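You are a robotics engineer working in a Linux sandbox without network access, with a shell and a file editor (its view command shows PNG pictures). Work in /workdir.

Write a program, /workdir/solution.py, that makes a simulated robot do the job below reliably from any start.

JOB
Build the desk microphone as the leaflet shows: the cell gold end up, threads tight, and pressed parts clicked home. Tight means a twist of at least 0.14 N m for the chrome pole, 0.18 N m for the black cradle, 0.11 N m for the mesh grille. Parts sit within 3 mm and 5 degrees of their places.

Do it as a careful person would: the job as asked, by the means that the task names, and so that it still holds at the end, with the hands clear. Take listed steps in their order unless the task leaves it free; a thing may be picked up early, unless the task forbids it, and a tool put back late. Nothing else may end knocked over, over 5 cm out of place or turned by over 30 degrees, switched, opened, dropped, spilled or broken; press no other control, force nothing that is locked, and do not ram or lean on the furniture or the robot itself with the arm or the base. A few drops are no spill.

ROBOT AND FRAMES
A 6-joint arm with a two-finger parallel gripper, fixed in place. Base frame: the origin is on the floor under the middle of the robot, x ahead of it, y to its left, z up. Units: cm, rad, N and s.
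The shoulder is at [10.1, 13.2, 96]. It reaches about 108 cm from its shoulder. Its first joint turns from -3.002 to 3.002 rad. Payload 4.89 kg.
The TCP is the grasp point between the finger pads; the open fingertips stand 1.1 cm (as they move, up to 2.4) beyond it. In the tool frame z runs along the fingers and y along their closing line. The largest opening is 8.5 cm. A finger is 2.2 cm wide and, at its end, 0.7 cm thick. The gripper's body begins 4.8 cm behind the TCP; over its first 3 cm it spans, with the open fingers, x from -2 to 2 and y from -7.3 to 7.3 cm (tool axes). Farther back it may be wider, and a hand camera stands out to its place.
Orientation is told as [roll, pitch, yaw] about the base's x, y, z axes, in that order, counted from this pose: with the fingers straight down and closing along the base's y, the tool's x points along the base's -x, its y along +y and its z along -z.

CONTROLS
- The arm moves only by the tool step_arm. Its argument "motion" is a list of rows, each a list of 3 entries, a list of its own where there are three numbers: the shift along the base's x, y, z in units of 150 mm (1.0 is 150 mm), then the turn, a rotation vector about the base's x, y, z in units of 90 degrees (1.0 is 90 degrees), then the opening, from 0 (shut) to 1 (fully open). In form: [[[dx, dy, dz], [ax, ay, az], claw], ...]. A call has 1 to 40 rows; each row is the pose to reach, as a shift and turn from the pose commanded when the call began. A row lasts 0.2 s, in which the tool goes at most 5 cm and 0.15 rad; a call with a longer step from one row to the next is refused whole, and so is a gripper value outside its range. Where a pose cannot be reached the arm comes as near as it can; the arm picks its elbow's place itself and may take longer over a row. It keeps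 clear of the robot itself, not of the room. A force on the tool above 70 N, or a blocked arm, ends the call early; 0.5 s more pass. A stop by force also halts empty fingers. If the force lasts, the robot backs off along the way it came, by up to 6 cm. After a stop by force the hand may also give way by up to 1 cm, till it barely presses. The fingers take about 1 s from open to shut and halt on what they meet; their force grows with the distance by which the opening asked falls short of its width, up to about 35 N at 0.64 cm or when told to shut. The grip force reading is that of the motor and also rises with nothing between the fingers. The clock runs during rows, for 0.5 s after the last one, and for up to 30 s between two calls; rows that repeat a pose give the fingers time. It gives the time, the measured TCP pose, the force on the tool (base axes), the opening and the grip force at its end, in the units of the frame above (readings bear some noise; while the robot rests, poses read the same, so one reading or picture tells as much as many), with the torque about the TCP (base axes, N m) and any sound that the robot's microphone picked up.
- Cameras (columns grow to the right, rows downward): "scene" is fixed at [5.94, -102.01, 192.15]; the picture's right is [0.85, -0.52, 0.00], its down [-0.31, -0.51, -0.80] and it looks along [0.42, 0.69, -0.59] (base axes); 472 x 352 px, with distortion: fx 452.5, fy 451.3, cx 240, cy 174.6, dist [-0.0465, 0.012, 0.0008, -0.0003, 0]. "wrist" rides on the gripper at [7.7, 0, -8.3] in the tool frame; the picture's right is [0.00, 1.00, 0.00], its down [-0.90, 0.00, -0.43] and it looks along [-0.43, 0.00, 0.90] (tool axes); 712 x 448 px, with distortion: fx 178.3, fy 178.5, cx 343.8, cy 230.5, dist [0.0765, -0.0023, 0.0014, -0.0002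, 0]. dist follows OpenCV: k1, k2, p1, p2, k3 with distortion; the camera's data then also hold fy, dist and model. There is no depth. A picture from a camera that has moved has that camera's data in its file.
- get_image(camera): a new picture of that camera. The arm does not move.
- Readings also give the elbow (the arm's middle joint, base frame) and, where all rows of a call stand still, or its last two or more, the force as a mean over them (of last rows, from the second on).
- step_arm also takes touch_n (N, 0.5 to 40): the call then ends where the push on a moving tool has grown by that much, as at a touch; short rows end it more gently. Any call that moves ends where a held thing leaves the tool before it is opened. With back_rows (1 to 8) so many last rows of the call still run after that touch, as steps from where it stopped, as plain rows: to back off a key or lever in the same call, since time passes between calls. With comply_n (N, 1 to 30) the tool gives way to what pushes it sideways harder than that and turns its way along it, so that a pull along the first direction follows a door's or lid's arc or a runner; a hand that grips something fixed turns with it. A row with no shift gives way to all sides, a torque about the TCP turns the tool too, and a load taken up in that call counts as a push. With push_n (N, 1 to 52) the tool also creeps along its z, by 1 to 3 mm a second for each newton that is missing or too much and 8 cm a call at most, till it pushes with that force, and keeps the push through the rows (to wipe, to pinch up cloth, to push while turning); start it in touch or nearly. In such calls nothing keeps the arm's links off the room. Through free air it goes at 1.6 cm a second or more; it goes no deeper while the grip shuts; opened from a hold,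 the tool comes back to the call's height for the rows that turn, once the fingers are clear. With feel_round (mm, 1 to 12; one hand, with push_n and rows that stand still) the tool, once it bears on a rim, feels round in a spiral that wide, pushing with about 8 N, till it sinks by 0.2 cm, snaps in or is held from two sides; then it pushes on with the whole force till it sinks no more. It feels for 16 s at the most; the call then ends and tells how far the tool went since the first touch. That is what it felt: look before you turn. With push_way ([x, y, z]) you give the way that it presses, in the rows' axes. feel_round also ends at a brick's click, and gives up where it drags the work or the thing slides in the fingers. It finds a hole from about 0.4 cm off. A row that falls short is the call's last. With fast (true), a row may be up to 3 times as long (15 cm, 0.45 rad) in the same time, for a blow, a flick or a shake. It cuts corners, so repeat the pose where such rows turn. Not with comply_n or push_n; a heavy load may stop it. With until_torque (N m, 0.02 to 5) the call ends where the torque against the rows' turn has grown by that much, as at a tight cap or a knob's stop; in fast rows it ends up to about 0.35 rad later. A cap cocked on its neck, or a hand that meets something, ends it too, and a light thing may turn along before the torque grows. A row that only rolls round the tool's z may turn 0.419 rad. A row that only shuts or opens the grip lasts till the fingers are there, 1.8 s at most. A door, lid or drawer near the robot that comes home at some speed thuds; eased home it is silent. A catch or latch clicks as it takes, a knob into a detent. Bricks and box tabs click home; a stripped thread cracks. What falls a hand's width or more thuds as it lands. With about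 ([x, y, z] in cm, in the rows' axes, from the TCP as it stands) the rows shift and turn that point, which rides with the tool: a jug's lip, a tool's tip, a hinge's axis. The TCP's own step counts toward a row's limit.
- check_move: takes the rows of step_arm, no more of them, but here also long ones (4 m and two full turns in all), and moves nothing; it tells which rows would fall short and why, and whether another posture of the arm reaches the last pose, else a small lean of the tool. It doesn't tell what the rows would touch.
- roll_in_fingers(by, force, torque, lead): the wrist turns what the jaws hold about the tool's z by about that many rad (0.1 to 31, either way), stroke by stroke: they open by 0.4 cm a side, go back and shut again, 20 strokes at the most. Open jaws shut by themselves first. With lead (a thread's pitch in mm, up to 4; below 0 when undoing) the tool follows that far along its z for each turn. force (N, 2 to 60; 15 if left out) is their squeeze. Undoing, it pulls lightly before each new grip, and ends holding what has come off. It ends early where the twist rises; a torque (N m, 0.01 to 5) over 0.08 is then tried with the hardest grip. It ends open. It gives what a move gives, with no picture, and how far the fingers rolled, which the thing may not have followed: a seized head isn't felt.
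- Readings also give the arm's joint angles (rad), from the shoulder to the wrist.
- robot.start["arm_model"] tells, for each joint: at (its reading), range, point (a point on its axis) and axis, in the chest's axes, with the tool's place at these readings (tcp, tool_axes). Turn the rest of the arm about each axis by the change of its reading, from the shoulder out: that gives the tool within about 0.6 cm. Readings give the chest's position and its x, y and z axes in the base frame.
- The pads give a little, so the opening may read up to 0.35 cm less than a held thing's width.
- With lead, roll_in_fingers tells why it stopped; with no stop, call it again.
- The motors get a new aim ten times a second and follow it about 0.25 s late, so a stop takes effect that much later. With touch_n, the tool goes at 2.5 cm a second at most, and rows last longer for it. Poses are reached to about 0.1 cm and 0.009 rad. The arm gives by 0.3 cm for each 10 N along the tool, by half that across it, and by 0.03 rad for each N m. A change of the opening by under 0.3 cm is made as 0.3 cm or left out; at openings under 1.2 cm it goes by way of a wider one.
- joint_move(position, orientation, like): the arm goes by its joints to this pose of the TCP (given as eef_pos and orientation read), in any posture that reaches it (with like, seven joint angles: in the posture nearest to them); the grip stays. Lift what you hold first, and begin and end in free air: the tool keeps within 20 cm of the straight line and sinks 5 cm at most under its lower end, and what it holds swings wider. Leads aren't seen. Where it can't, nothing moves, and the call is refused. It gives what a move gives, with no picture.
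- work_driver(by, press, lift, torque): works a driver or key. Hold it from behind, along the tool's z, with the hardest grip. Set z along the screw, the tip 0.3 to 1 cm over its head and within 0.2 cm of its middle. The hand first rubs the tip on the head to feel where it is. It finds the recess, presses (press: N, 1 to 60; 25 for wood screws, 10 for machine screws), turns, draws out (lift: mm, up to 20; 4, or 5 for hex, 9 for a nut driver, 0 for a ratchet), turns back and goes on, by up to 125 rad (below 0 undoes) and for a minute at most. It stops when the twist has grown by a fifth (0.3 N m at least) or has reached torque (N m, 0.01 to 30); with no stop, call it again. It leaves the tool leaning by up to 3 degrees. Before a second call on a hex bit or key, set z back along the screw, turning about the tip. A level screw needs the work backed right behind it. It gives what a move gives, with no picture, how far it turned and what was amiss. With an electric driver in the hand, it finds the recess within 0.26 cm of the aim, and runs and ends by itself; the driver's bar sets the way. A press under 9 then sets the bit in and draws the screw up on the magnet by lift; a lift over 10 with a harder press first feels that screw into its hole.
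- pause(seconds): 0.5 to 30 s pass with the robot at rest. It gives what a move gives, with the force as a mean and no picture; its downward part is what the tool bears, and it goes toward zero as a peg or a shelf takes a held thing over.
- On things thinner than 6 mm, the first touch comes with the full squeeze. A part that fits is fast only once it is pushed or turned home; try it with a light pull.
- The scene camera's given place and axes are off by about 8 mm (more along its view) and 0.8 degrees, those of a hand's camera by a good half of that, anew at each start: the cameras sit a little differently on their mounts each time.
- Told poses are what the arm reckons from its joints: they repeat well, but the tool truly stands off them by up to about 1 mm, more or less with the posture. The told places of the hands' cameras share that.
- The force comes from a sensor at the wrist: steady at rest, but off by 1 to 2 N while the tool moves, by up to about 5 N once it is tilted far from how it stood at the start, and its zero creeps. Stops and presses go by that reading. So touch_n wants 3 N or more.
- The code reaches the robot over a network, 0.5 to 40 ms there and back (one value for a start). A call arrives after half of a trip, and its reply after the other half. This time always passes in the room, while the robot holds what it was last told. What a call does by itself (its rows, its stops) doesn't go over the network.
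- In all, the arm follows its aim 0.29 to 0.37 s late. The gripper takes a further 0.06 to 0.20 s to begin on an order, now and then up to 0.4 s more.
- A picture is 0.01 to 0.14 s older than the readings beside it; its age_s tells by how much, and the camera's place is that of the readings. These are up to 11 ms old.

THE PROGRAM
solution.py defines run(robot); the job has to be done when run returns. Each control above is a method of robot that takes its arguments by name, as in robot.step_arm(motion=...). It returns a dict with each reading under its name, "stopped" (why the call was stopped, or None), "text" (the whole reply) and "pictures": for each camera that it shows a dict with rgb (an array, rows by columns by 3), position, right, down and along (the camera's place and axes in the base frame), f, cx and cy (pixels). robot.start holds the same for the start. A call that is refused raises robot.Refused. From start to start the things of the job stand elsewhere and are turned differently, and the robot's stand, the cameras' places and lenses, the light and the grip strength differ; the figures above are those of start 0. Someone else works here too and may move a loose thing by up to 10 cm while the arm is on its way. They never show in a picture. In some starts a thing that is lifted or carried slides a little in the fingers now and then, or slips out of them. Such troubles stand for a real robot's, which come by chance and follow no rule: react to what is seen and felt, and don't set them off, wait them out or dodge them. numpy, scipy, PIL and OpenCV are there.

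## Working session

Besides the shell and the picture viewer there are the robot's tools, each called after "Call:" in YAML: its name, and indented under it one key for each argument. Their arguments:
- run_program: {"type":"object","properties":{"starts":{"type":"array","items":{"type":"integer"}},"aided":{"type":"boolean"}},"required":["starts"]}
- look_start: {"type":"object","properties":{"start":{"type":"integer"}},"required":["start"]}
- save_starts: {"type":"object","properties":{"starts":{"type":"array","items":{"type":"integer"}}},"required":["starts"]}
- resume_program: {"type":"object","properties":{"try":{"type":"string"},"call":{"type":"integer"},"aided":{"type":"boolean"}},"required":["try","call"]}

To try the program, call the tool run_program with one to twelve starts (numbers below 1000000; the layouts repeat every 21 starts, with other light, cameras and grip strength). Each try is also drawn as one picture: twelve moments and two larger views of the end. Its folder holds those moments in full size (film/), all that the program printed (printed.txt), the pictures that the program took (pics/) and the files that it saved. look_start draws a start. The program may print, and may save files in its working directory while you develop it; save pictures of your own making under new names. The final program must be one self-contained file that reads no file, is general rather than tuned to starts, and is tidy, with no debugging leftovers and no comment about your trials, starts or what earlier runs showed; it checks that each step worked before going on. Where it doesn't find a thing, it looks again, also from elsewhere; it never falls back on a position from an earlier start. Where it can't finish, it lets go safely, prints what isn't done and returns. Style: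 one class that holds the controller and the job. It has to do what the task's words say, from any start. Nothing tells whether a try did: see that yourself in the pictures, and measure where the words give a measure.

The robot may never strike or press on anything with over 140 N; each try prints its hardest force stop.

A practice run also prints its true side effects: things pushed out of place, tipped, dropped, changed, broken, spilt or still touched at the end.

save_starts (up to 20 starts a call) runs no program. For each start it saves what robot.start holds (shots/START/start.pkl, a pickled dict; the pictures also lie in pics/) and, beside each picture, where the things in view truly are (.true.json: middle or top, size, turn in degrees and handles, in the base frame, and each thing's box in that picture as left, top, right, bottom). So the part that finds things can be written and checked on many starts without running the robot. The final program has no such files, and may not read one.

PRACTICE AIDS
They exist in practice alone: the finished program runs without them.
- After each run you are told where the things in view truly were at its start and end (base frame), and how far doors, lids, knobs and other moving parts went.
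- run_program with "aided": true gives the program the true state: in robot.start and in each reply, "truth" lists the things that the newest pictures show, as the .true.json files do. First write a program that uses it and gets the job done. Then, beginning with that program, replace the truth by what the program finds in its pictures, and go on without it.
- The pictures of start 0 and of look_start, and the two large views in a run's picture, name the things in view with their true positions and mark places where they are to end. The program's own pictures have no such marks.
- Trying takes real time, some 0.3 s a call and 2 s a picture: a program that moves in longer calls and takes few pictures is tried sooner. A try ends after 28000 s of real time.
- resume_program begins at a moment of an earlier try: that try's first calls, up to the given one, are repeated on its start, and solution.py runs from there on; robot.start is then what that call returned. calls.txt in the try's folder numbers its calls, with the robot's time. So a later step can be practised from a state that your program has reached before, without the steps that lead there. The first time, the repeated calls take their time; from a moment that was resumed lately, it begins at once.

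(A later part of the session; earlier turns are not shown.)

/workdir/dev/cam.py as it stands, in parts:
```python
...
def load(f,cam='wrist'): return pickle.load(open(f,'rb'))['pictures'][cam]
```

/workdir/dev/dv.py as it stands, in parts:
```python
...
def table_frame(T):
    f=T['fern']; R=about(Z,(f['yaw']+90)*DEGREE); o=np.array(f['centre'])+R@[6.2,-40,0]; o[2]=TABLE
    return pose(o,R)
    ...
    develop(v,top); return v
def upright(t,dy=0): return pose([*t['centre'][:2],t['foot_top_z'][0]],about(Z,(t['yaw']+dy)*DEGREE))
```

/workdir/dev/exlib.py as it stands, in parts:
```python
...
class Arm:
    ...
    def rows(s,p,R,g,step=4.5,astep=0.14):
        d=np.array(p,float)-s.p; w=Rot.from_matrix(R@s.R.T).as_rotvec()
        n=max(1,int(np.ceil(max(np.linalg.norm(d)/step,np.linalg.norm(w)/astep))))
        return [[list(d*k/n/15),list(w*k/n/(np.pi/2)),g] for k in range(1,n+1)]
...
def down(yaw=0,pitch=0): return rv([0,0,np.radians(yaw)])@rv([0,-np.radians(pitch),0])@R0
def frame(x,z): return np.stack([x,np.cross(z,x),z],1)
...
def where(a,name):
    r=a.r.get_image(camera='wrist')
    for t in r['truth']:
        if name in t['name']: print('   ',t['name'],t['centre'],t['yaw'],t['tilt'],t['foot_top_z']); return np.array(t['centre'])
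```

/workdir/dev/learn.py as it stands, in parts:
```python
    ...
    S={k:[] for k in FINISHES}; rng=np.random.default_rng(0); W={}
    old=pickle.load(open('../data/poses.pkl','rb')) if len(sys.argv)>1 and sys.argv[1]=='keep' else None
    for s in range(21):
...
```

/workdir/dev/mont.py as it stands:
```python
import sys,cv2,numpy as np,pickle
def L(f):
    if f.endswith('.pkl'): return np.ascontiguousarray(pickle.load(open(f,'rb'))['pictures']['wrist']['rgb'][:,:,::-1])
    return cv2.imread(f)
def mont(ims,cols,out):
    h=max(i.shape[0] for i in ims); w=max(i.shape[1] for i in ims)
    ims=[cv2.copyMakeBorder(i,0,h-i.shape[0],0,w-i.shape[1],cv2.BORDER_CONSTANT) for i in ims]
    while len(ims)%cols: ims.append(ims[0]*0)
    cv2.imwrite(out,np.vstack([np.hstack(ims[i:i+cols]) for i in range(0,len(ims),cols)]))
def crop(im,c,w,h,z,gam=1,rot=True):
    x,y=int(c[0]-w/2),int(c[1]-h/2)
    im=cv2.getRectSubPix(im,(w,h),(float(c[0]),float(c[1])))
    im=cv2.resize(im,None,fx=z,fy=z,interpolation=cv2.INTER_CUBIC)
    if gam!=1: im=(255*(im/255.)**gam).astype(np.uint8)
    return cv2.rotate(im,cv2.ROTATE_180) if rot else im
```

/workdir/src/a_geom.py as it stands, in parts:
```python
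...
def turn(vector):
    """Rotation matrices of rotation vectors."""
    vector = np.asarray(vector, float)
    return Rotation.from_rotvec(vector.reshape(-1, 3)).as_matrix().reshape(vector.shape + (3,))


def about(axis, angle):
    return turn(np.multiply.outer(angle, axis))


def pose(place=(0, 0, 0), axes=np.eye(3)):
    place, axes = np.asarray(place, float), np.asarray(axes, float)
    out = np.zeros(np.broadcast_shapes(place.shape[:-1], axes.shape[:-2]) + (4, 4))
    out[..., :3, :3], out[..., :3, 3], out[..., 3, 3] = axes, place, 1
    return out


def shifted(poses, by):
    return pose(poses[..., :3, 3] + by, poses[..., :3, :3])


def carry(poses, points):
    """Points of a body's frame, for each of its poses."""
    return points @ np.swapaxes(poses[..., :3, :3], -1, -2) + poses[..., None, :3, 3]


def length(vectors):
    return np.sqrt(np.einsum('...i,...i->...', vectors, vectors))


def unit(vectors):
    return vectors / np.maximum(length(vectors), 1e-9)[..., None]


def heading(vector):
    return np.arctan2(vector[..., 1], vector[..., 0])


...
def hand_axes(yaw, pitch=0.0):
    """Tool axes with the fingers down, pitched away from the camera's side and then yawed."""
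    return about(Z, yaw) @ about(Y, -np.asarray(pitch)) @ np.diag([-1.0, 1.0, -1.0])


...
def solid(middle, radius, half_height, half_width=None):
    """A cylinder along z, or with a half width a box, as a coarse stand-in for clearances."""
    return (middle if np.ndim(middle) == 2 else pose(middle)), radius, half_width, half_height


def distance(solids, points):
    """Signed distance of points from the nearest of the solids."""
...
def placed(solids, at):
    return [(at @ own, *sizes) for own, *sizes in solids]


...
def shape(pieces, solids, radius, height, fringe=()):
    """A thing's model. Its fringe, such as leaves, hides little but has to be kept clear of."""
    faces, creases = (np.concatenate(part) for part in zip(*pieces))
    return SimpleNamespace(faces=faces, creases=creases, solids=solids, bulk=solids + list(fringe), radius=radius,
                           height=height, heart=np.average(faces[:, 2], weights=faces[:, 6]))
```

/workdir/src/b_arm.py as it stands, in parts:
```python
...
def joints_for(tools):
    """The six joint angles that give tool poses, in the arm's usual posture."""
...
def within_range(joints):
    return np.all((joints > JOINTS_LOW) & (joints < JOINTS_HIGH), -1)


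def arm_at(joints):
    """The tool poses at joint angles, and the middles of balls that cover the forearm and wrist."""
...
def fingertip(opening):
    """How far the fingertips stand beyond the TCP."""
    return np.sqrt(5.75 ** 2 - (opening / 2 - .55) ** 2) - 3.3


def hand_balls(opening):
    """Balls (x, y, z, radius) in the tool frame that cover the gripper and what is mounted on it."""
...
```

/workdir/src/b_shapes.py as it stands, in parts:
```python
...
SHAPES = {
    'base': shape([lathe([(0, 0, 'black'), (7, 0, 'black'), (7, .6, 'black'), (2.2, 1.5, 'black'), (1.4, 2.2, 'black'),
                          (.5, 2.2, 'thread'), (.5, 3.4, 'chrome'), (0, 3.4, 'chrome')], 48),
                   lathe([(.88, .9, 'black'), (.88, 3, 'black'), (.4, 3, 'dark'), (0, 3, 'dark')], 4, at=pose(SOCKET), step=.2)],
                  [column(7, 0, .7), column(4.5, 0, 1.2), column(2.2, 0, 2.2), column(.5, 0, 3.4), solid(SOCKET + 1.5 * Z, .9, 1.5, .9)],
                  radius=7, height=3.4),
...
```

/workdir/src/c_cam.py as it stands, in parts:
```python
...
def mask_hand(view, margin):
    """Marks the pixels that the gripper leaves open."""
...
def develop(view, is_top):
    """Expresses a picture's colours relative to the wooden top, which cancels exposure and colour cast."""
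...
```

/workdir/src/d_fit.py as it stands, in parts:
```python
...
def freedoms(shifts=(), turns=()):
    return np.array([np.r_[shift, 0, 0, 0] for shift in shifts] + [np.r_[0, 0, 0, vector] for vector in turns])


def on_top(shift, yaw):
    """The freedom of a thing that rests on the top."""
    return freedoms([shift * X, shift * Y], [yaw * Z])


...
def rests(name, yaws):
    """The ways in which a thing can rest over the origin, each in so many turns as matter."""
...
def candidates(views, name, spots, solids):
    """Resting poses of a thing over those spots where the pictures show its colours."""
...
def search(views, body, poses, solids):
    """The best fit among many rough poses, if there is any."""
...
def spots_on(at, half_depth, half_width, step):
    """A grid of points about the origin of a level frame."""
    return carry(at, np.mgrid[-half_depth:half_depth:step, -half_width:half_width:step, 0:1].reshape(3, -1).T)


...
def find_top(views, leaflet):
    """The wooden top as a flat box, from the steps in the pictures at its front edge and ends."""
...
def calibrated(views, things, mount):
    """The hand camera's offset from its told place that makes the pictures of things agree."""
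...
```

```bash
cd /workdir; python - <<'E'
import pickle,glob,re,collections
seen=collections.OrderedDict()
for f in sorted(glob.glob('runs/0[12]*_start3/log.pkl')):
    for n,kw,o in pickle.load(open(f,'rb')):
        for l in o.get('text','').split('\n'):
            k=re.sub(r'-?\d+\.?\d*','#',l)[:200]
            if k not in seen and n!='start': seen[k]=(l[:330],[x for x in kw if x!='motion'])
        for k in o: seen.setdefault('KEY '+k,(k,''))
        if o.get('stopped'): seen.setdefault('ST '+re.sub(r'-?\d+\.?\d*','#',o['stopped']),('STOPPED '+o['stopped'],''))
for v in seen.values(): print(v)
E
ls runs/021_start3; cat runs/021_start3/printed.txt | cut -c1-250
```

```text
('stopped', '')
('text', '')
('time_s', '')
('eef_pos', '')
('orientation', '')
('contact_force', '')
('wrist_torque', '')
('opening', '')
('grip_force', '')
('joint angles', '')
('elbow', '')
('chest position', '')
('chest axes', '')
('truth', '')
('pictures', '')
('arm_model', '')
('time_s: 2.8', [])
('eef_pos: [76.0, 8.03, 104.97]', [])
('orientation: [0.002, 0.0, 1.045]', [])
('contact_force: [0.0, -0.2, 0.0]', [])
('wrist_torque: [0.02, 0.0, 0.02]', [])
('opening: 3.84', [])
('grip_force: 0.0', [])
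('joint angles: [-0.077, 0.497, 0.0, 1.182, 1.676, 1.569, -1.124]', [])
('elbow: [26.18, -0.91, 133.4]', [])
("joints allow a turn about the tool's z of: [4.189, -1.92]", [])
('chest position: [0.01, 0.01, 96.01]', [])
('chest axes: [[1.0, 0.0001, 0.0], [-0.0001, 1.0, 0.0], [0.0, 0.0, 1.0]]', [])
("joints allow a turn about the tool's z of", '')
('taken', ['camera'])
('taken', '')
('mean force: [2.05, 1.7, -0.3]', [])
('mean force', '')
("stopped in row 7: the force on the tool changed by as much as was asked; the commanded pose now lies on the row's line, as far along as the tool got", ['touch_n'])
('stopped in row 7', '')
("STOPPED stopped in row 7: the force on the tool changed by as much as was asked; the commanded pose now lies on the row's line, as far along as the tool got", '')
('stopped in row 8', '')
('stopped in row 13', '')
('fingers rolled: 18.326', ['by', 'force', 'torque', 'lead'])
('strokes: 7', ['by', 'force', 'torque', 'lead'])
('fingers rolled', '')
('strokes', '')
('stopped: the twist at the wrist rose to the torque asked for', ['by', 'force', 'torque', 'lead'])
('STOPPED the twist at the wrist rose to the torque asked for', '')
('the forearm leant on something, up to 16 N', ['touch_n'])
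('the forearm leant on something, up to 16 N', '')
('the forearm leant on something, up to 18 N', '')
('out of reach, approached as far as the arm can: row 3 (row 3: joint 3 at its end (1 is at the shoulder); short by 3.0 cm and 0.0 rad)', [])
('stopped in row 3: the held thing left the tool; the commanded pose is now the measured one', [])
('out of reach, approached as far as the arm can', '')
('stopped in row 3', '')
('STOPPED stopped in row 3: the held thing left the tool; the commanded pose is now the measured one', '')
('stopped in row 16', '')
('stopped in row 10', '')
('stopped in row 27', '')
('stopped in row 11', '')
('stopped in row 9', '')
('stopped in row 20', '')
('heard: snap', ['push_n'])
('heard', '')
('stopped in row 21', '')
('stopped in row 30', '')
('stopped in row 26', '')
('hardest press of base, trunk or arm so far: 80 N', [])
('stops so far: 1', [])
('stopped in row 9: the arm was blocked (forearm on something outside); the commanded pose is now the measured one', [])
('the forearm leant on something, up to 81 N', '')
('hardest press of base, trunk or arm so far', '')
('stops so far', '')
('STOPPED stopped in row 9: the arm was blocked (forearm on something outside); the commanded pose is now the measured one', '')
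('stopped in row 34', '')
('STOPPED the jaws are shut, and hold nothing', '')
calls.txt
film
film.png
held.pkl
hover.pkl
lifted.pkl
log.pkl
over.pkl
pics
printed.txt
solution.py
touch.pkl
g t10 [78.44, -17.4, 103.02] [0.005, 0.004, 1.588] F [0.0, -0.1, 0.1] T [0.02, 0.0, 0.01] w 0.75 34.9 mean force: [-0.04, -0.13, -0.23]
    pop shield [78.5, -17.4, 92.2] yaw 1.0 tilt 0 [80.8, 103.5] {}
    oak parts block [78.4, -12.2, 81.1] yaw -89.0 tilt 0 [80.0, 82.2] {}
lift t12 [78.42, -17.4, 107.0] [-0.002, -0.002, 1.588] F [-0.2, -0.3, -1.0] T [0.06, -0.03, 0.0] w 0.75 34.5 mean force: [-0.14, -0.07, -0.7]
    pop shield [78.6, -17.3, 96.1] yaw 1.0 tilt 1 [84.8, 107.5] {}
    oak parts block [78.4, -12.2, 81.1] yaw -89.0 tilt 0 [80.0, 82.2] {}
    round stand base [78.6, 15.8, 81.7] yaw -97.0 tilt 0 [80.0, 83.4] {}
    pop shield [78.1, 10.2, 94.4] yaw -97.0 tilt 1 [83.0, 105.9] {}
touch t18 [77.98, 10.37, 106.22] [-0.003, -0.003, -0.122] F [0.3, -0.1, 0.1] T [0.02, 0.07, 0.0] w 0.75 34.4 stopped in row 3: touch
    pop shield [78.0, 10.2, 94.4] yaw -97.0 tilt 1 [83.0, 105.9] {}
p6 t20 [77.93, 10.36, 106.23] [-0.004, -0.005, -0.122] F [-0.1, 0.2, 5.4] T [0.0, 0.06, 0.0] w 0.75 35.4 mean force: [-0.07, 0.0, 5.02]
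    pop shield [78.0, 10.2, 94.4] yaw -97.0 tilt 1 [83.0, 105.9] {}
p10 t23 [77.92, 10.36, 106.23] [-0.004, -0.005, -0.122] F [-0.3, 0.1, 9.0] T [0.0, 0.07, -0.01] w 0.75 35.2 mean force: [-0.28, 0.08, 8.99]
    pop shield [78.0, 10.2, 94.4] yaw -97.0 tilt 1 [83.0, 105.9] {}
p14 t25 [77.88, 10.35, 106.23] [-0.002, -0.007, -0.122] F [-0.4, 0.2, 14.7] T [0.02, 0.11, 0.0] w 0.75 34.4 mean force: [-0.48, 0.11, 13.4]
    pop shield [78.0, 10.2, 94.4] yaw -97.0 tilt 1 [83.0, 105.9] {}
p18 t27 [77.95, 10.34, 106.23] [0.002, -0.005, -0.122] F [-0.9, -0.2, 18.3] T [-0.03, 0.11, -0.01] w 0.75 34.6 mean force: [-0.8, -0.14, 17.31]
    pop shield [78.1, 10.2, 94.4] yaw -97.0 tilt 1 [83.0, 105.9] {}
p22 t29 [77.94, 10.33, 106.23] [0.002, -0.007, -0.122] F [-0.9, -0.1, 20.3] T [0.02, 0.13, -0.01] w 0.75 34.9 mean force: [-1.09, -0.12, 20.87]
    pop shield [78.0, 10.2, 94.4] yaw -97.0 tilt 1 [83.0, 105.9] {}
unload t31 [77.94, 10.39, 106.23] [0.002, 0.0, -0.122] F [-0.2, -0.1, -0.1] T [0.01, -0.04, -0.01] w 0.75 34.3 mean force: [0.07, -0.3, 2.94]
    round stand base [78.6, 15.8, 81.7] yaw -97.0 tilt 0 [80.0, 83.4] {}
    pop shield [78.1, 10.5, 93.2] yaw -95.0 tilt 1 [81.8, 104.6] {}
```

```bash
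cd /workdir; cat > src/e_plan.py <<'E'


# ---------------------------------------------------------------- the parts and how to hold them

OPEN, GAPE, MARGIN = 8.5, 1.7, 0.3


def spec(width, stretch, tip, seat, loose, fixing, twist=None, shut=0.0):
    """A part's width and the stretch of its axis that has this width, the height of the fingertips on it, the height of its
    seat over the top, how far above that it rests until it is fixed, the twist to give it and the opening that holds it."""
    return SimpleNamespace(width=width, stretch=stretch, tip=tip, seat=seat, loose=loose, fixing=fixing, twist=twist, shut=shut)


PARTS = {
    'pole': spec(2.2, (0, 6), 2.6, 2.2, .6, 'screw', twist=.16),
    'ring': spec(3.2, (0, .9), .2, 8.2, 0, 'lay', shut=2.9),
    'cradle': spec(4.8, (1.4, 4.2), 1.3, 9.1, .6, 'screw', twist=.24),
    'barrel': spec(3.8, (.3, 6.9), 3.2, 10.9, .15, 'press'),
    'cell': spec(1.4, (0, 5), 3.7, 15.5, .3, 'lay'),
    'capsule': spec(2.8, (0, 3), .5, 18.7, .15, 'press'),
    'grille': spec(4.3, (0, 4.2), .6, 17.85, .4, 'screw', twist=.15),
    'shield': spec(1.6, (1.4, 4.9), None, 1.6, .2, 'press'),
}


def seat(name):
    """A part's place in the frame of the base."""
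    return pose(PARTS[name].seat * Z + SOCKET * (name == 'shield'))


def stack(names):
    """The model of the base with the named parts on its axis."""
    bodies = [(SHAPES['base'], 0)] + [(SHAPES[name], PARTS[name].seat) for name in names]
    pieces = [[np.c_[rows[:, :3] + height * Z, rows[:, 3:]] for rows in (body.faces, body.creases)] for body, height in bodies]
    solids = [one for body, height in bodies for one in placed(body.solids, pose(height * Z))]
    return shape(pieces, solids, SHAPES['base'].radius, max(body.height + height for body, height in bodies))


def spins(count):
    return pose(0 * Z, about(Z, np.arange(count) * 2 * np.pi / count))


def upright(at):
    return at[..., 2, 2] > .95


def grasp(name, pitch, height, depth):
    """The tool's pose in a part's frame with the fingertips so deep past that height of its axis."""
    axes = hand_axes(0, pitch)
    return pose(height * Z + (depth - fingertip(PARTS[name].width)) * axes[:, 2], axes)


def grasps(name, pitches):
    """The ways to hold a part at those pitches, all round it, and how firm each is."""
    part, found = PARTS[name], []
    axis, body = np.outer(np.arange(*part.stretch, .05), Z), hand_balls(part.width)
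    body = body[body[:, 3] > .8]
    for pitch, height, depth in product(pitches, np.linspace(*part.stretch, 9), (-.2, .1, .4, .8, 1.3, 2)):
        tool = grasp(name, pitch * DEGREE, height, depth)
        across, _, along = (carry(np.linalg.inv(tool), axis) - fingertip(part.width) * Z).T
        pinched = axis[(abs(across) < PAD_HALF_WIDTH) & (along < 0) & (along > -PAD_LENGTH), 2]
        if .05 * len(pinched) > min(1.1, .8 * np.ptp(part.stretch)) and np.all(
                distance(SHAPES[name].solids, carry(tool, body[:, :3])) > body[:, 3] - .15):
            found.append((tool, .5 * min(.05 * len(pinched), 2.8) - .15 * abs(pinched.mean() - np.mean(part.stretch)) + .2 * min(depth, 1)))
    tools, firmness = map(np.array, zip(*found))
    return (spins(24)[:, None] @ tools).reshape(-1, 4, 4), np.tile(firmness, 24)


# ---------------------------------------------------------------- planning

def room(tools, opening, solids, load=np.zeros((0, 3))):
    """The least clearance of arm, hand and load (points in the tool frame) at each tool pose; negative where it won't do.

    The hand's balls grow with their distance from the fingers. The gap to the top, which is well known, counts threefold.
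    """
    joints, hand = joints_for(tools), hand_balls(opening)
    points = np.r_[hand[:, :3], load]
    radii = np.r_[hand[:, 3] + .05 * np.maximum(length(hand[:, :3]) - 5, 0), np.zeros(len(load))]
    result = np.where(within_range(joints), 3 * np.min(tools[..., 2, :3] @ points.T + tools[..., 2, 3:] - radii - TABLE, -1), -9.0)
    usable = result > 0
    arm = arm_at(joints[usable])[1]
    arm_gaps = np.minimum(distance(solids, arm), arm[..., 2] - TABLE) - ARM_RADIUS - 1
    gaps = distance(solids, carry(tools[usable], points)) - radii
    result[usable] = np.minimum(result[usable], np.minimum(gaps.min(-1), arm_gaps.min(-1)))
    return result


def drawn_back(tools, by):
    return tools @ pose(np.multiply.outer(-np.asarray(by, float), Z))


def room_to_handle(name, tools, solids):
    """The clearance for the open hand to come and go along its fingers, and for the shut hand to go up and down."""
    width = PARTS[name].width
    result = np.where((tools[:, 2, 2] < -.25) & (abs(tools[:, 2, 1]) < .3), 9.0, -9.0)
    for back, up, opening in ((0, 0, width), (0, 0, width + GAPE), (0, 5, width), (2, 0, width + GAPE), (4.5, 0, width + GAPE),
                              (8, 0, width + GAPE)):
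        usable = result > 0
        result[usable] = np.minimum(result[usable], room(shifted(drawn_back(tools[usable], back), up * Z), opening, solids))
    return result


def plan_centring(name, at, solids):
    """Two grasps from above, a quarter turn apart, that centre a standing part in the fingers, or None."""
    holds = spins(24) @ grasp(name, 0, PARTS[name].tip, 0)
    gaps, rolls = room_to_handle(name, at @ holds, solids), joints_for(at @ holds)[:, 5]
    pairs = [(k, (k + 6) % 24) for k in range(24) if abs(rolls[k] - rolls[(k + 6) % 24]) < 2]
    best = max(pairs, key=lambda pair: np.minimum(gaps[list(pair)], 1.5).sum() + min(gaps[list(pair)].min(), 1.5) - .1 * abs(rolls[pair[1]]))
    return holds[list(best)] if upright(at) and gaps[list(best)].min() > MARGIN else None


def plan_transfer(name, at, pitches, goals, costs, solids):
    """A grasp that takes a part from its pose to one of the goals, and that goal, or None."""
    holds, worth = grasps(name, pitches)
    gaps = room_to_handle(name, at @ holds, solids)
    worth += 2 * np.minimum(gaps, 1) + .5 * (at @ holds)[:, 2, 2] ** 2 - 3 * abs((at @ holds)[:, 2, 1])
    best, best_worth, tried = None, -np.inf, {}
    for k in sorted(np.flatnonzero(gaps > MARGIN), key=lambda k: -worth[k]):
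        lean = tuple(np.round(holds[k, :3, 2], 1)) + (holds[k, 2, 0] > 0,)
        tried[lean] = tried.get(lean, 0) + 1
        if worth[k] + 3.5 < best_worth:
            break
        if tried[lean] <= 3:
            tools = goals @ holds[k]
            there = room_to_handle(name, tools, solids)
            total = np.where(there > MARGIN, worth[k] + 2 * np.minimum(there, 1.5) + .5 * tools[:, 2, 2] ** 2 - 3 * abs(tools[:, 2, 1]) - costs, -np.inf)
            if total.max() > best_worth:
                best, best_worth = (holds[k], goals[total.argmax()]), total.max()
    return best


def rotation_between(start, end):
    return Rotation.from_matrix(np.reshape(end[..., :3, :3] @ np.swapaxes(start[..., :3, :3], -1, -2), (-1, 3, 3))).as_rotvec()


def straight(start, end, step, angle_step=.12):
    """Poses at even steps along a line, the end included."""
    shift, swing = end[:3, 3] - start[:3, 3], rotation_between(start, end)[0]
    count = int(max(length(shift) / step, length(swing) / angle_step)) + 1
    share = np.arange(1, count + 1)[:, None] / count
    return pose(start[:3, 3] + share * shift, turn(share * swing) @ start[:3, :3])


def through(stations):
    """Tool poses, a row's step apart, as the joints go evenly from station to station."""
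    poses = []
    for start, end in zip(stations, stations[1:]):
        fine = arm_at(np.linspace(start, end, 9))[0]
        steps = max(length(np.diff(fine[:, :3, 3], axis=0)).max() / 2.5, length(rotation_between(fine[:-1], fine[1:])).max() / .125)
        poses.extend(arm_at(np.linspace(start, end, int(8 * steps) + 2)[1:])[0])
    return np.array(poses)


def route(start, goal, clearance):
    """A clear way between tool poses, as low and direct as can be, or None."""
    rng, ends = np.random.default_rng(0), np.array([start, goal])
    inward = unit((SHOULDER - ends[:, :3, 3]) * [1, 1, 0])
    rise = ends[:, 2, 3].max() - ends[:, 2, 3]

    def detours():
        yield []
        for back, up in sorted(product((0, 6, 14, 24), (0, 3, 7, 12, 18, 25, 32)), key=lambda way: 2 * way[0] + way[1]):
            yield joints_for(shifted(ends, np.outer(rise + up, Z) + back * inward))
        for _ in range(250):
            up = rng.uniform(0, 25)
            lifted = joints_for(shifted(ends, np.outer(rng.uniform(0, up, 2), Z) + rng.uniform(-1, 8, (2, 1)) * inward))
            between = shifted(arm_at(lifted[0] + rng.random(6) * (lifted[1] - lifted[0]))[0], up * Z + rng.uniform(0, 20) * inward[0])
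            yield lifted[0], joints_for(between), lifted[1]

    at_ends, best, best_gap = clearance(ends), None, -9
    for count, stations in enumerate(detours()):
        if not all(map(within_range, stations)):
            continue
        poses = through([joints_for(start), *stations, joints_for(goal)])
        away = length(poses[:, None, :3, 3] - ends[:, :3, 3])
        gaps, ramp = clearance(poses), np.min(at_ends + .2 * away, 1)
        if np.all(gaps > np.minimum(ramp - .25, 2)):
            return poses
        if np.min(gaps - np.minimum(ramp - .25, .4)) > best_gap:
            best, best_gap = poses, np.min(gaps - np.minimum(ramp - .25, .4))
        if count > 60 and best_gap > .3:
            break
    return best if best_gap > 0 else None
E
sed -i 's/^def upright(t,dy=0)/def standing(t,dy=0)/' dev/dv.py; grep -n "upright(" dev/*.py | cut -c1-140 | head
python - <<'E'
import pickle,numpy as np
np.set_printoptions(precision=2,suppress=True)
W=pickle.load(open('/workdir/data/poses.pkl','rb')); print(W[0].keys())
for s in W:
    L=np.linalg.inv(W[s]['leaflet'])
    print(s,[(n,round(np.degrees(np.arctan2((L@a)[1,2],(L@a)[0,2])))) for n,a in W[s].items() if abs(a[2,2])<.5])
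E
```

```text
dev/learn.py:9:        if n=='leaflet': out[n]=upright(t,90)
dev/learn.py:10:        elif t['tilt']<20: out[n]=upright(t)
dev/learn.py:24:        if len(sys.argv)>1 and sys.argv[1]=='first': A={n:(upright(t,90 if n=='leaflet' else 0)) for n,t in T.items() if n i
dict_keys(['base', 'ring', 'cell', 'pole', 'cradle', 'barrel', 'capsule', 'grille', 'shield', 'block', 'leaflet', 'fern', 'pen pot', 'magazines'])
0 [('pole', 120), ('barrel', 79), ('grille', 119)]
1 [('pole', -162), ('barrel', 42), ('grille', -163)]
2 [('pole', -112), ('barrel', -3), ('grille', -147)]
3 [('pole', 118), ('barrel', -4), ('grille', 79)]
4 [('pole', 103), ('grille', 79)]
5 [('pole', 98), ('barrel', -169), ('grille', 11)]
6 [('pole', 10), ('barrel', -87), ('grille', 138)]
7 [('pole', 26), ('barrel', 14)]
8 [('pole', -161), ('barrel', -75), ('grille', 111)]
9 [('pole', -85), ('barrel', 14), ('grille', 179)]
10 [('pole', -136), ('barrel', 77), ('grille', 28)]
11 [('pole', -51), ('barrel', 149), ('grille', 60)]
12 [('pole', 81), ('barrel', 28), ('grille', 55)]
13 [('pole', 2), ('barrel', 57)]
14 [('pole', 66), ('barrel', 149), ('grille', -127)]
15 [('pole', 84), ('barrel', -108), ('grille', -10)]
16 [('pole', -73)]
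17 [('pole', -136), ('barrel', 144), ('grille', 7)]
18 [('pole', -108), ('barrel', 66)]
19 [('pole', -35), ('barrel', 58), ('grille', -21)]
20 [('pole', 176), ('barrel', -100), ('grille', 0)]
```

```bash
cd /workdir; sed -i 's/\bupright(t/standing(t/g' dev/learn.py; cat > src/f_job.py <<'E'


# ---------------------------------------------------------------- the job

CAMERA = np.array([7.7, 0.0, -8.2])
# The camera's place in the leaflet's frame, and the hand's yaw and pitch in degrees.
VIEWPOINTS = [(-48, 6, 28, 0, 45), (-32, 32, 38, -10, 15), (-24, 34, 38, -70, 0), (-26, 22, 37, 0, -5), (-32, 5, 38, 0, 15),
              (-26, -15, 38, 0, 0), (-32, -28, 38, 10, 15), (-24, -36, 38, 70, 0)]
SEARCH_ORDER = [('base', 'fern', 'magazines', 'cradle', 'capsule', 'ring'), ('shield', 'pen pot', 'block', 'barrel', 'grille', 'cell', 'pole')]
ATTEMPTS = 7


class Setback(Exception):
    """A step has not gone as planned."""


class MicrophoneBuilder:
    """Drives the arm and builds the microphone, part by part."""

    def __init__(self, robot):
        self.robot, self.reply = robot, robot.start
        self.opening = OPEN
        self.mount = np.eye(4)
        self.top, self.walls = None, []
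        self.things, self.built = {}, []
        self.held, self.hold, self.first_sight = None, None, None

    # ------------------------------------------------------------ moving

    @property
    def tool(self):
        return pose(self.reply['eef_pos'], Rotation.from_euler('xyz', self.reply['orientation']).as_matrix() @ hand_axes(0))

    def move(self, poses, still=3, **options):
        """Goes through tool poses in one call. Tells whether a touch or twist that was asked for has ended it."""
        tool, poses = self.tool, np.array([*poses] + [poses[-1]] * still)
        rows = zip((poses[:, :3, 3] - tool[:3, 3]) / 15, rotation_between(tool, poses) / (np.pi / 2))
        try:
            self.reply = self.robot.step_arm(motion=[[shift.tolist(), swing.tolist(), self.opening / OPEN] for shift, swing in rows], **options)
        except self.robot.Refused as refusal:
            raise Setback(f'a move was refused: {refusal}')
        stop = self.reply['stopped'] or ''
        if self.held and ('left the tool' in stop or self.reply['opening'] < PARTS[self.held].width - .7):
            name, self.held = self.held, None
            raise Setback(f'the {name} has left the fingers')
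        if stop and (not options or 'blocked' in stop):
            raise Setback(stop)
        return bool(stop)

    def follow(self, poses, rows=20, **options):
        """Goes through any number of poses, until something asked for ends it."""
        return any(self.move(poses[k:k + rows], **options) for k in range(0, len(poses), rows))

    def glide(self, goal):
        self.follow(straight(self.tool, goal, 1.5))

    def settle(self, goal):
        """Takes up what the arm has left of a move."""
        for _ in range(3):
            if length((goal - self.tool)[:3, 3]) > .025 or length(rotation_between(self.tool, goal)[0]) > .004:
                self.move(straight(self.tool, goal, 1.5))

    def feel_towards(self, goal, slow=1.5, force=4):
        """Goes straight to a pose, the last stretch slowly, and tells whether a touch has ended it."""
        way = (goal - self.tool)[:3, 3]
        near = shifted(goal, -unit(way) * min(slow, length(way)))
        return self.follow(np.r_[straight(self.tool, near, .45), straight(near, goal, .15)], 37, touch_n=force)

    def grip(self, opening):
        self.opening = opening
        self.move([self.tool], 0)

    def obstacles(self, *but):
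        return self.walls + [one for name, at in self.things.items() if name not in but for one in placed(SHAPES[name].bulk, at)]

    def travel(self, goal, opening=None, avoid=()):
        """Goes to a pose through free air, setting the opening on the way."""
        solids = self.obstacles(self.held) + list(avoid) + [solid(TABLE * Z, 300, .3)]
        widest = max(self.reply['opening'], opening or 0)
        load = carry(np.linalg.inv(self.hold), SHAPES[self.held].faces[::12, :3]) if self.held else np.zeros((0, 3))
        poses = route(self.tool, goal, lambda tools: room(tools, min(widest, OPEN), solids, load))
        if poses is None:
            raise Setback('there is no clear way')
        self.opening = opening or self.opening
        self.follow(poses)
        if length((goal - self.tool)[:3, 3]) > 1:
            raise Setback('the arm has not got to its goal')

    # ------------------------------------------------------------ looking

    def look(self, is_top=None):
        picture = self.robot.get_image(camera='wrist')['pictures']['wrist']
        told = pose(picture['position'], np.column_stack([picture[key] for key in ('right', 'down', 'along')]))
        view = SimpleNamespace(rgb=picture['rgb'], told=told, at=told @ self.mount, dist=[float(k) for k in picture['dist']],
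                               lens=[float(picture[key]) for key in ('f', 'fy', 'cx', 'cy')], tool=self.tool, opening=self.reply['opening'])
        mask_hand(view, .15)
        develop(view, is_top or self.before_leaflet)
        return view

    def before_leaflet(self, points):
        ahead, aside, _ = carry(np.linalg.inv(self.things['leaflet']), points).T
        return (ahead > -29) & (ahead < -10) & (abs(aside) < 45)

    def screens(self, *but):
        """The solids that may hide something in a picture."""
        return [one for name, at in self.things.items() if name not in (*but, self.held) for one in placed(SHAPES[name].solids, at)]

    def find_leaflet(self):
        """Looks for the leaflet, which stands behind the parts, first where the room's camera is aimed."""
        camera = self.robot.start['pictures']['scene']
        aim = camera['position'] + (TABLE - camera['position'][2]) / camera['along'][2] * np.array(camera['along'])
        for swing in (0, .3, -.3, .7, -.7):
            spot = SHOULDER + about(Z, swing) @ (aim - SHOULDER)
            bearing = heading(spot - SHOULDER)
            self.travel(pose(SHOULDER + about(Z, bearing) @ [55, 0, 26], hand_axes(bearing, .45)), OPEN)
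            view = self.look(lambda points: length(points - spot) < 25)
            spots = spots_on(pose(spot, about(Z, bearing)) @ pose(20 * X), 30, 45, 2)
            found = search([view], SHAPES['leaflet'], pose(spots[:, None], about(Z, bearing + np.arange(-.7, .7, .08))).reshape(-1, 4, 4), [])
            if found.colour > .4 and found.lines > .25:
                self.things['leaflet'] = found.at
                return
        raise Setback('the leaflet is not to be seen')

    def tour(self, offset):
        """Pictures of the whole top, taken from above everything on it."""
        leaflet, views = self.things['leaflet'], []
        for *place, yaw, pitch in VIEWPOINTS:
            tool = leaflet @ pose(place + offset, hand_axes(yaw * DEGREE, pitch * DEGREE)) @ pose(-CAMERA)
            while joints_for(tool)[2] < .35:
                tool = shifted(tool, unit((SHOULDER - tool[:3, 3]) * [1, 1, 0]))
            self.travel(tool, OPEN, [solid(leaflet @ pose(-12 * X), 22, 24.5, 90)] * bool(views))
            views.append(self.look())
        return views

    def survey(self, attempt):
        """Finds the top and everything on it afresh, from other viewpoints at each attempt."""
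        if 'leaflet' not in self.things:
            self.find_leaflet()
        views = self.tour(min(attempt, 1) * about(Z, 2.4 * attempt) @ [3, 0, 0])
        leaflet = fit(views, SHAPES['leaflet'], self.things['leaflet'], on_top(.8, .03)).at
        at, depth, width, _ = self.top = self.top or find_top(views, leaflet)
        self.walls = [solid(at @ pose((depth + 20) * X), 20, 200, 200)] + [solid(at @ pose(side * (width + 19) * Y), 200, 200, 20) for side in (-1, 1)]
        self.things = {'leaflet': leaflet}
        for names in SEARCH_ORDER:
            for name in names:
                self.locate(name, views)
            small = {name: at for name, at in self.things.items() if name == 'base' or name in PARTS}
            self.mount = calibrated(views, small, self.mount)
            for view in views:
                view.at = view.told @ self.mount
                mask_hand(view, .1)
            for name in [name for name in self.things if name not in self.built]:
                self.put(name, self.refit(name, views, .2).at)

    def locate(self, name, views):
        """Searches the pictures for a thing; a part may also be on the microphone, not yet fixed."""
        if name in self.built:
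            return
        body, (at, depth, width, _) = SHAPES[name], self.top
        spots = spots_on(at, depth, width - 5, max(.6, body.radius / 4))
        if name == 'block' and 'shield' in self.things and upright(self.things['shield']):
            spots = spots[length(spots - self.things['shield'][:3, 3]) < 7]
        found = search(views, body, candidates(views, name, spots, self.obstacles()), self.screens())
        if found and found.colour > .4 and found.lines > .22 * (name in PARTS):
            self.put(name, found.at)

    def put(self, name, at):
        """Notes where a thing is; what is built goes with the base."""
        self.things[name] = at
        if name == 'base':
            self.things.update({part: at @ seat(part) for part in self.built})

    def refit(self, name, views, shift):
        at = self.things[name]
        round_and_upright = name in PARTS and name != 'shield' and abs(at[2, 2]) > .95
        return fit(views, SHAPES[name], at, on_top(shift, 0 if round_and_upright else .05), self.screens(name))

    def examine(self, names):
        """Measures the axis of the base with those parts on it from two opposite sides, which cancels the camera's errors."""
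        body, base, views = stack(names), self.things['base'], []
        tools = base @ spins(24) @ pose((body.height + 4) * Z, hand_axes(0))
        gaps, rolls = np.minimum(room(tools, OPEN, self.obstacles()), 2), joints_for(tools)[:, 5]
        first = np.argmax(np.minimum(gaps, np.roll(gaps, 12)) - .1 * abs(abs(rolls) - np.pi / 2) - .01 * abs(rolls - joints_for(self.tool)[5]))
        for tool in tools[[first, first - 12]]:
            self.travel(tool, OPEN)
            views.append(self.look())
        fits = [fit([view], body, base, on_top(.15, 0), self.screens('base', *names), 400) for view in views]
        if min(found.colour for found in fits) < .3:
            raise Setback('the microphone does not look as it should')
        self.put('base', np.mean([found.at for found in fits], 0))
        return views

    # ------------------------------------------------------------ taking and setting down

    def approach(self, name, hold):
        """Brings the open hand before a part."""
        self.travel(drawn_back(self.things[name] @ hold, 8), PARTS[name].width + GAPE)

    def confirm(self, name, views):
        """Corrects a part's place from close up."""
        found = self.refit(name, views, .3)
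        if found.colour < .4 or found.lines < .22:
            raise Setback(f'the {name} is not where it was')
        self.things[name] = found.at

    def close_on(self, name, hold):
        part, tool = PARTS[name], self.things[name] @ hold
        self.glide(drawn_back(tool, length((tool - self.tool)[:3, 3])))
        if self.feel_towards(tool, .6) and length((tool - self.tool)[:3, 3]) > .35:
            raise Setback(f'something is in the way of the {name}')
        self.settle(tool)
        self.grip(part.shut)
        if not -.45 < self.reply['opening'] - part.width < .25:
            raise Setback(f'the fingers have not got hold of the {name}')
        self.things[name] = shifted(self.things[name], (self.tool - tool)[:3, 3] @ tool[:3, 1] * tool[:3, 1])
        self.held, self.hold = name, np.linalg.inv(self.things[name]) @ self.tool

    def let_go(self, back):
        self.held = None
        self.grip(min(self.reply['opening'] + GAPE, OPEN))
        self.glide(drawn_back(self.tool, back))

    def take(self, name, holds):
        """Picks a part up with the last of the grasps; those before it only centre it."""
        self.approach(name, holds[0])
        self.confirm(name, [self.look()])
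        for hold, following in zip(holds, holds[1:]):
            self.close_on(name, hold)
            self.let_go(SHAPES[name].height - PARTS[name].tip + 1.5)
            self.travel(drawn_back(self.things[name] @ following, SHAPES[name].height - PARTS[name].tip + 1.5))
        self.close_on(name, holds[-1])
        self.glide(shifted(self.tool, 4 * Z))
        self.first_sight = self.sight_held(self.look())

    def sight_held(self, view):
        """Where the held part appears in the tool's frame. It can only slide and swivel between the pads."""
        across, closing, along = view.tool[:3, :3].T
        found = fit([view], SHAPES[self.held], view.tool @ np.linalg.inv(self.hold), freedoms([.2 * across, .2 * along, .03 * closing], [.04 * closing]),
                    count=400, rounds=12)
        return np.linalg.inv(view.tool) @ found.at

    def set_down(self, goal):
        name = self.held
        self.travel(shifted(goal @ self.hold, 4 * Z))
        self.sight_held(self.look())
        self.feel_towards(shifted(goal @ self.hold, -Z), 2)
        self.things[name] = goal
        self.let_go(7)

    def free_spots(self, name, count):
        """The roomiest spots near a part for setting it down, with what each costs."""
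        at, depth, width, _ = self.top
        spots = spots_on(at, depth - 5, width - 6, 2)
        spots = spots[length((spots - SHOULDER)[:, :2]) < 88]
        gaps = distance(self.obstacles(name), spots[:, None] + np.outer([.5, 4, 9], Z)).min(1) - SHAPES[name].radius
        costs = .5 * np.maximum(6 - gaps, 0) + .02 * length(spots - self.things[name][:3, 3])
        best = [k for k in np.argsort(costs) if gaps[k] > 1.5][:count]
        return spots[best], costs[best]

    def plan_shift(self, name):
        """A grasp and a goal that stand a part on a free spot or else lay it down with its top towards the robot."""
        at, solids, pitches = self.things[name], self.obstacles(name), (0, 20, 35, 45, 55, 65, 80, -20, -35, -45, -55, -65)
        spots, costs = self.free_spots(name, 40)
        keep = [k for k, spot in enumerate(spots) if plan_centring(name, pose(spot), solids) is not None][:20]
        plan = plan_transfer(name, at, pitches, (pose(spots[keep])[:, None] @ spins(16)).reshape(-1, 4, 4), np.repeat(costs[keep], 16), solids)
        if plan or name == 'ring':
            return plan
        lying = rests(name, 16)[1]
        goals = pose(spots[:20])[:, None] @ lying[lying[:, :3, 2] @ unit((SHOULDER - at[:3, 3]) * [1, 1, 0]) > .7]
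        goals = (goals.reshape(-1, 1, 4, 4) @ spins(24)).reshape(-1, 4, 4)
        return plan_transfer(name, at, (60, 75, 90, 105, 120, 135, -60, -75, -90, -105, -120, -135), goals, np.repeat(costs[:20], len(goals) // 20), solids)

    def fetch(self, name):
        """Takes a round part from above, centred; first stands it up where it lies or is hard to get at."""
        for _ in range(5):
            holds = plan_centring(name, self.things[name], self.obstacles(name))
            if holds is not None:
                return self.take(name, holds)
            plan = self.plan_shift(name)
            if not plan:
                break
            self.take(name, [plan[0]])
            self.set_down(plan[1])
        raise Setback(f'the {name} cannot be got at')

    # ------------------------------------------------------------ fitting

    def rise(self):
        """How far the held part is above its seat."""
        return (self.tool @ np.linalg.inv(self.hold))[2, 3] - TABLE - PARTS[self.held].seat

    def rolls(self):
        """Poses of the tool with the held part seated, over the longest clear sweep of the wrist in the screwing sense."""
        name = self.held
        tool = self.things['base'] @ seat(name) @ self.hold
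        tools = self.things['base'] @ seat(name) @ pose(0 * Z, about(Z, joints_for(tool)[5] - np.arange(-2.8, 2.81, .07))) @ self.hold
        clear = room(tools, PARTS[name].width + GAPE, self.obstacles(name, 'base', *self.built)) > .8
        return max(np.split(tools[clear], np.flatnonzero(np.diff(np.flatnonzero(clear)) > 1) + 1), key=len)

    def offer(self, name, seated):
        """Carries the held part over its seat and lowers it till it bears."""
        part, over = PARTS[name], (SHAPES['base'] if name == 'shield' else stack(self.built)).height - PARTS[name].seat
        self.travel(shifted(seated, (over + 2.5) * Z))
        view = self.look()
        self.sight_held(view)
        self.refit('base', [view], .2)
        self.settle(shifted(seated, (over + .6) * Z))
        self.feel_towards(shifted(seated, -.6 * Z), over + 1.2)
        if self.rise() > part.loose + .17:
            self.move([self.tool], push_n=8, feel_round=4, push_way=[0, 0, -1])
            self.move([self.tool], 8, push_n=1, push_way=[0, 0, -1])
        if self.rise() > part.loose + .35:
            raise Setback(f'the {name} does not go in')

    def screw(self, name, sweep):
        part, turned = PARTS[name], 0
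        while turned < 7 * 2 * np.pi:
            start = joints_for(self.tool)[5]
            ahead = joints_for(sweep[-1])[5] - start
            for share in np.array_split(np.arange(int(ahead / .07)), 3):
                tight = self.move(self.tool @ pose(0 * Z, about(Z, .07 * np.arange(1, len(share) + 1))), 1, push_n=6, until_torque=part.twist)
                if tight:
                    return
            turned += joints_for(self.tool)[5] - start
            height = self.tool[2, 3]
            self.held = None
            self.grip(part.width + GAPE)
            self.follow([shifted(tool, (height - tool[2, 3]) * Z) for tool in sweep[::5][::-1]], 7)
            self.grip(part.shut)
            self.held = name
        raise Setback(f'the {name} does not get tight')

    def press(self, name):
        self.follow(straight(self.tool, shifted(self.tool, -1.3 * Z), .05), 30, touch_n=27, push_way=[0, 0, -1])
        if 'snap' not in self.reply['text']:
            raise Setback(f'the {name} has not clicked')

    def assemble(self, name):
        part = PARTS[name]
        if name not in self.things:
            raise Setback(f'the {name} is not to be seen')
        self.fetch(name)
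        sweep = self.rolls()
        self.offer(name, sweep[0] if part.fixing == 'screw' else sweep[np.argmin(length(rotation_between(self.tool, sweep)))])
        if part.fixing == 'screw':
            self.screw(name, sweep)
        elif part.fixing == 'press':
            self.press(name)
        self.things[name] = self.things['base'] @ seat(name)
        self.let_go(stack(self.built + [name]).height - part.seat - part.tip + 2)
        views = self.examine(self.built + [name])
        fit(views, SHAPES[name], self.things['base'] @ seat(name), freedoms([.2 * Z]), self.screens(name))
        self.built.append(name)
        self.put('base', self.things['base'])

    def build(self):
        self.survey(0)
        self.examine([])
        for name in list(PARTS)[:-1]:
            self.assemble(name)


def run(robot):
    MicrophoneBuilder(robot).build()
E
sed -i 's/touch_n=27, push_way=\[0, 0, -1\])/touch_n=27)/' src/f_job.py
cat > dev/plan1.py <<'E'
from dv import *
W=pickle.load(open('../data/poses.pkl','rb'))
class R: start={}
for s in eval(sys.argv[1]):
    P,T=survey(s); b=MicrophoneBuilder(R); b.things=dict(W[s]); L=W[s]['leaflet']
    d=table_frame(T); at=d@pose((-10.7,-15,0)); b.top=solid(at,20.7,0,69); depth,width=20.7,69
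    b.walls=[solid(at @ pose((depth + 20) * X), 20, 200, 200)] + [solid(at @ pose(side * (width + 19) * Y), 200, 200, 20) for side in (-1, 1)]
    out=[]; t0=time.time()
    for n in list(PARTS)[:-1]:
        o=n[:4]
        for k in range(4):
            h=plan_centring(n,b.things[n],b.obstacles(n))
            if h is not None: break
            p=b.plan_shift(n)
            if not p: o+=' NONE'; break
            a=b.things[n]@p[0]; c=p[1]@p[0]
            o+=' [%s %.0f/%.0f g%.1f/%.1f d%.0f]'%('up' if upright(p[1]) else 'LAY',np.degrees(np.arccos(-a[2,2])),np.degrees(np.arccos(-c[2,2])),*room_to_handle(n,np.array([a,c]),b.obstacles(n)),length((c-a)[:3,3]))
            b.things[n]=p[1]
        if len(o)>4: out.append(o)
        b.built.append(n); b.put('base',b.things['base'])
    print(s,' '.join(out),'%.0fs'%(time.time()-t0),flush=True)
E
cd dev; export OMP_NUM_THREADS=1; (python plan1.py "range(0,21,2)" > /tmp/a.txt 2>&1 & python plan1.py "range(1,21,2)" > /tmp/b.txt 2>&1; wait); cat /tmp/a.txt /tmp/b.txt | sort -n
```

```text
0 pole [up 55/35 g0.3/2.8 d3] barr [LAY 15/15 g1.7/2.7 d8] [up 55/35 g1.1/4.0 d4] gril [up 25/65 g1.0/1.6 d8] 5s
1 pole NONE barr [LAY 0/0 g1.7/1.7 d1] [up 45/45 g1.0/3.3 d3] cell [up 35/35 g1.7/2.1 d17] gril [up 35/55 g1.9/1.7 d1] 13s
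2 pole [up 25/65 g1.0/1.5 d4] ring NONE barr [LAY 0/0 g1.5/1.6 d2] [up 45/45 g1.0/3.6 d4] cell [up 20/20 g1.7/2.0 d18] gril [up 38/55 g1.1/2.5 d6] 16s
3 pole [up 45/45 g1.2/1.8 d4] ring NONE barr [LAY 0/0 g1.9/1.7 d3] [up 45/45 g1.0/2.1 d2] gril [up 29/65 g1.0/1.6 d5] 5s
4 pole [up 25/65 g1.3/1.9 d16] gril [up 29/65 g1.0/1.5 d3] 2s
5 pole [up 35/55 g1.2/2.3 d18] ring NONE barr [up 25/65 g1.2/1.8 d14] gril [LAY 15/15 g2.1/1.6 d5] [up 55/35 g1.8/1.5 d2] 5s
6 pole [up 29/65 g0.4/2.1 d2] ring NONE crad [up 20/20 g1.7/1.7 d17] barr [up 45/45 g1.2/5.1 d7] cell [up 20/20 g1.1/1.7 d4] gril [up 55/35 g1.6/1.5 d3] 18s
7 pole NONE ring NONE barr [LAY 15/15 g1.0/2.6 d16] [up 25/65 g1.0/1.6 d2] cell [up 35/35 g1.5/2.1 d15] 5s
8 pole [up 35/55 g1.0/1.7 d15] barr [up 25/65 g1.0/3.0 d13] gril [up 35/55 g1.1/1.7 d2] 3s
9 pole [LAY 15/15 g1.1/1.4 d35] [up 25/65 g1.1/2.8 d1] ring NONE crad [up 20/20 g1.2/1.7 d4] barr [LAY 0/0 g1.6/1.7 d5] [up 55/35 g1.1/4.6 d3] cell [up 20/20 g1.0/1.6 d2] gril [up 35/55 g1.7/1.7 d4] 25s
10 pole [up 55/35 g1.1/2.1 d14] ring NONE barr [up 29/65 g1.4/3.4 d6] cell [up 45/45 g1.0/1.8 d10] gril [LAY 15/15 g1.6/1.6 d6] [up 55/35 g1.8/1.5 d2] 7s
11 pole [LAY 0/0 g1.1/2.0 d8] [up 55/35 g1.3/2.2 d27] barr [up 55/35 g1.6/4.8 d3] gril [LAY 0/0 g1.3/2.1 d3] [up 55/35 g1.8/1.5 d0] 7s
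12 pole [up 25/65 g0.9/1.6 d10] barr [LAY 0/0 g1.6/1.7 d5] [up 45/45 g1.0/5.0 d4] gril [LAY 0/0 g2.0/2.5 d1] [up 55/35 g1.8/1.5 d0] 7s
13 pole [LAY 0/0 g0.6/2.1 d23] [up 25/65 g1.1/2.6 d2] ring NONE barr [LAY 0/0 g1.8/1.7 d17] [up 55/35 g1.1/4.3 d2] 6s
14 pole [up 25/65 g0.4/2.6 d13] ring NONE barr [up 55/35 g1.7/4.8 d3] gril [LAY 15/15 g1.2/3.4 d5] [up 55/35 g1.8/1.5 d0] 6s
15 pole [LAY 15/15 g1.0/1.4 d4] [LAY 15/15 g1.4/1.4 d0] [LAY 15/15 g1.4/1.4 d0] [LAY 15/15 g1.4/1.4 d0] ring NONE barr [up 55/35 g1.7/4.8 d4] cell [up 35/35 g1.2/1.6 d11] gril [LAY 0/0 g1.4/2.5 d6] [up 55/35 g1.8/1.5 d0] 11s
16 pole [LAY 0/0 g1.3/2.0 d4] [up 45/45 g1.1/1.9 d2] ring NONE barr [up 20/20 g1.5/4.2 d18] 14s
17 pole [up 25/65 g1.0/4.6 d3] barr [up 35/55 g0.8/4.3 d9] cell [up 55/55 g1.1/1.9 d11] gril [LAY 0/0 g1.5/1.7 d3] [up 55/35 g1.8/1.5 d2] 6s
18 pole [LAY 0/0 g0.8/1.5 d23] [up 25/65 g1.1/2.3 d2] barr [LAY 0/0 g1.3/1.7 d16] [up 55/35 g1.1/3.5 d2] cell [up 35/35 g1.3/2.6 d38] gril [up 20/20 g1.7/1.7 d5] 15s
19 pole [LAY 0/0 g1.7/2.0 d4] [up 25/65 g1.1/1.9 d2] barr [LAY 0/0 g1.5/1.7 d3] [up 55/35 g1.1/4.1 d2] cell [up 20/20 g1.1/2.8 d19] caps [up 20/20 g1.1/2.4 d5] gril [LAY 15/15 g2.0/2.0 d8] [up 55/35 g1.8/1.5 d2] 20s
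20 pole [up 35/55 g1.2/1.8 d2] ring NONE barr [up 45/45 g1.3/2.8 d3] cell [up 20/20 g1.4/1.5 d2] gril [LAY 0/0 g1.1/2.5 d4] [up 55/35 g1.8/1.5 d0] 13s
```

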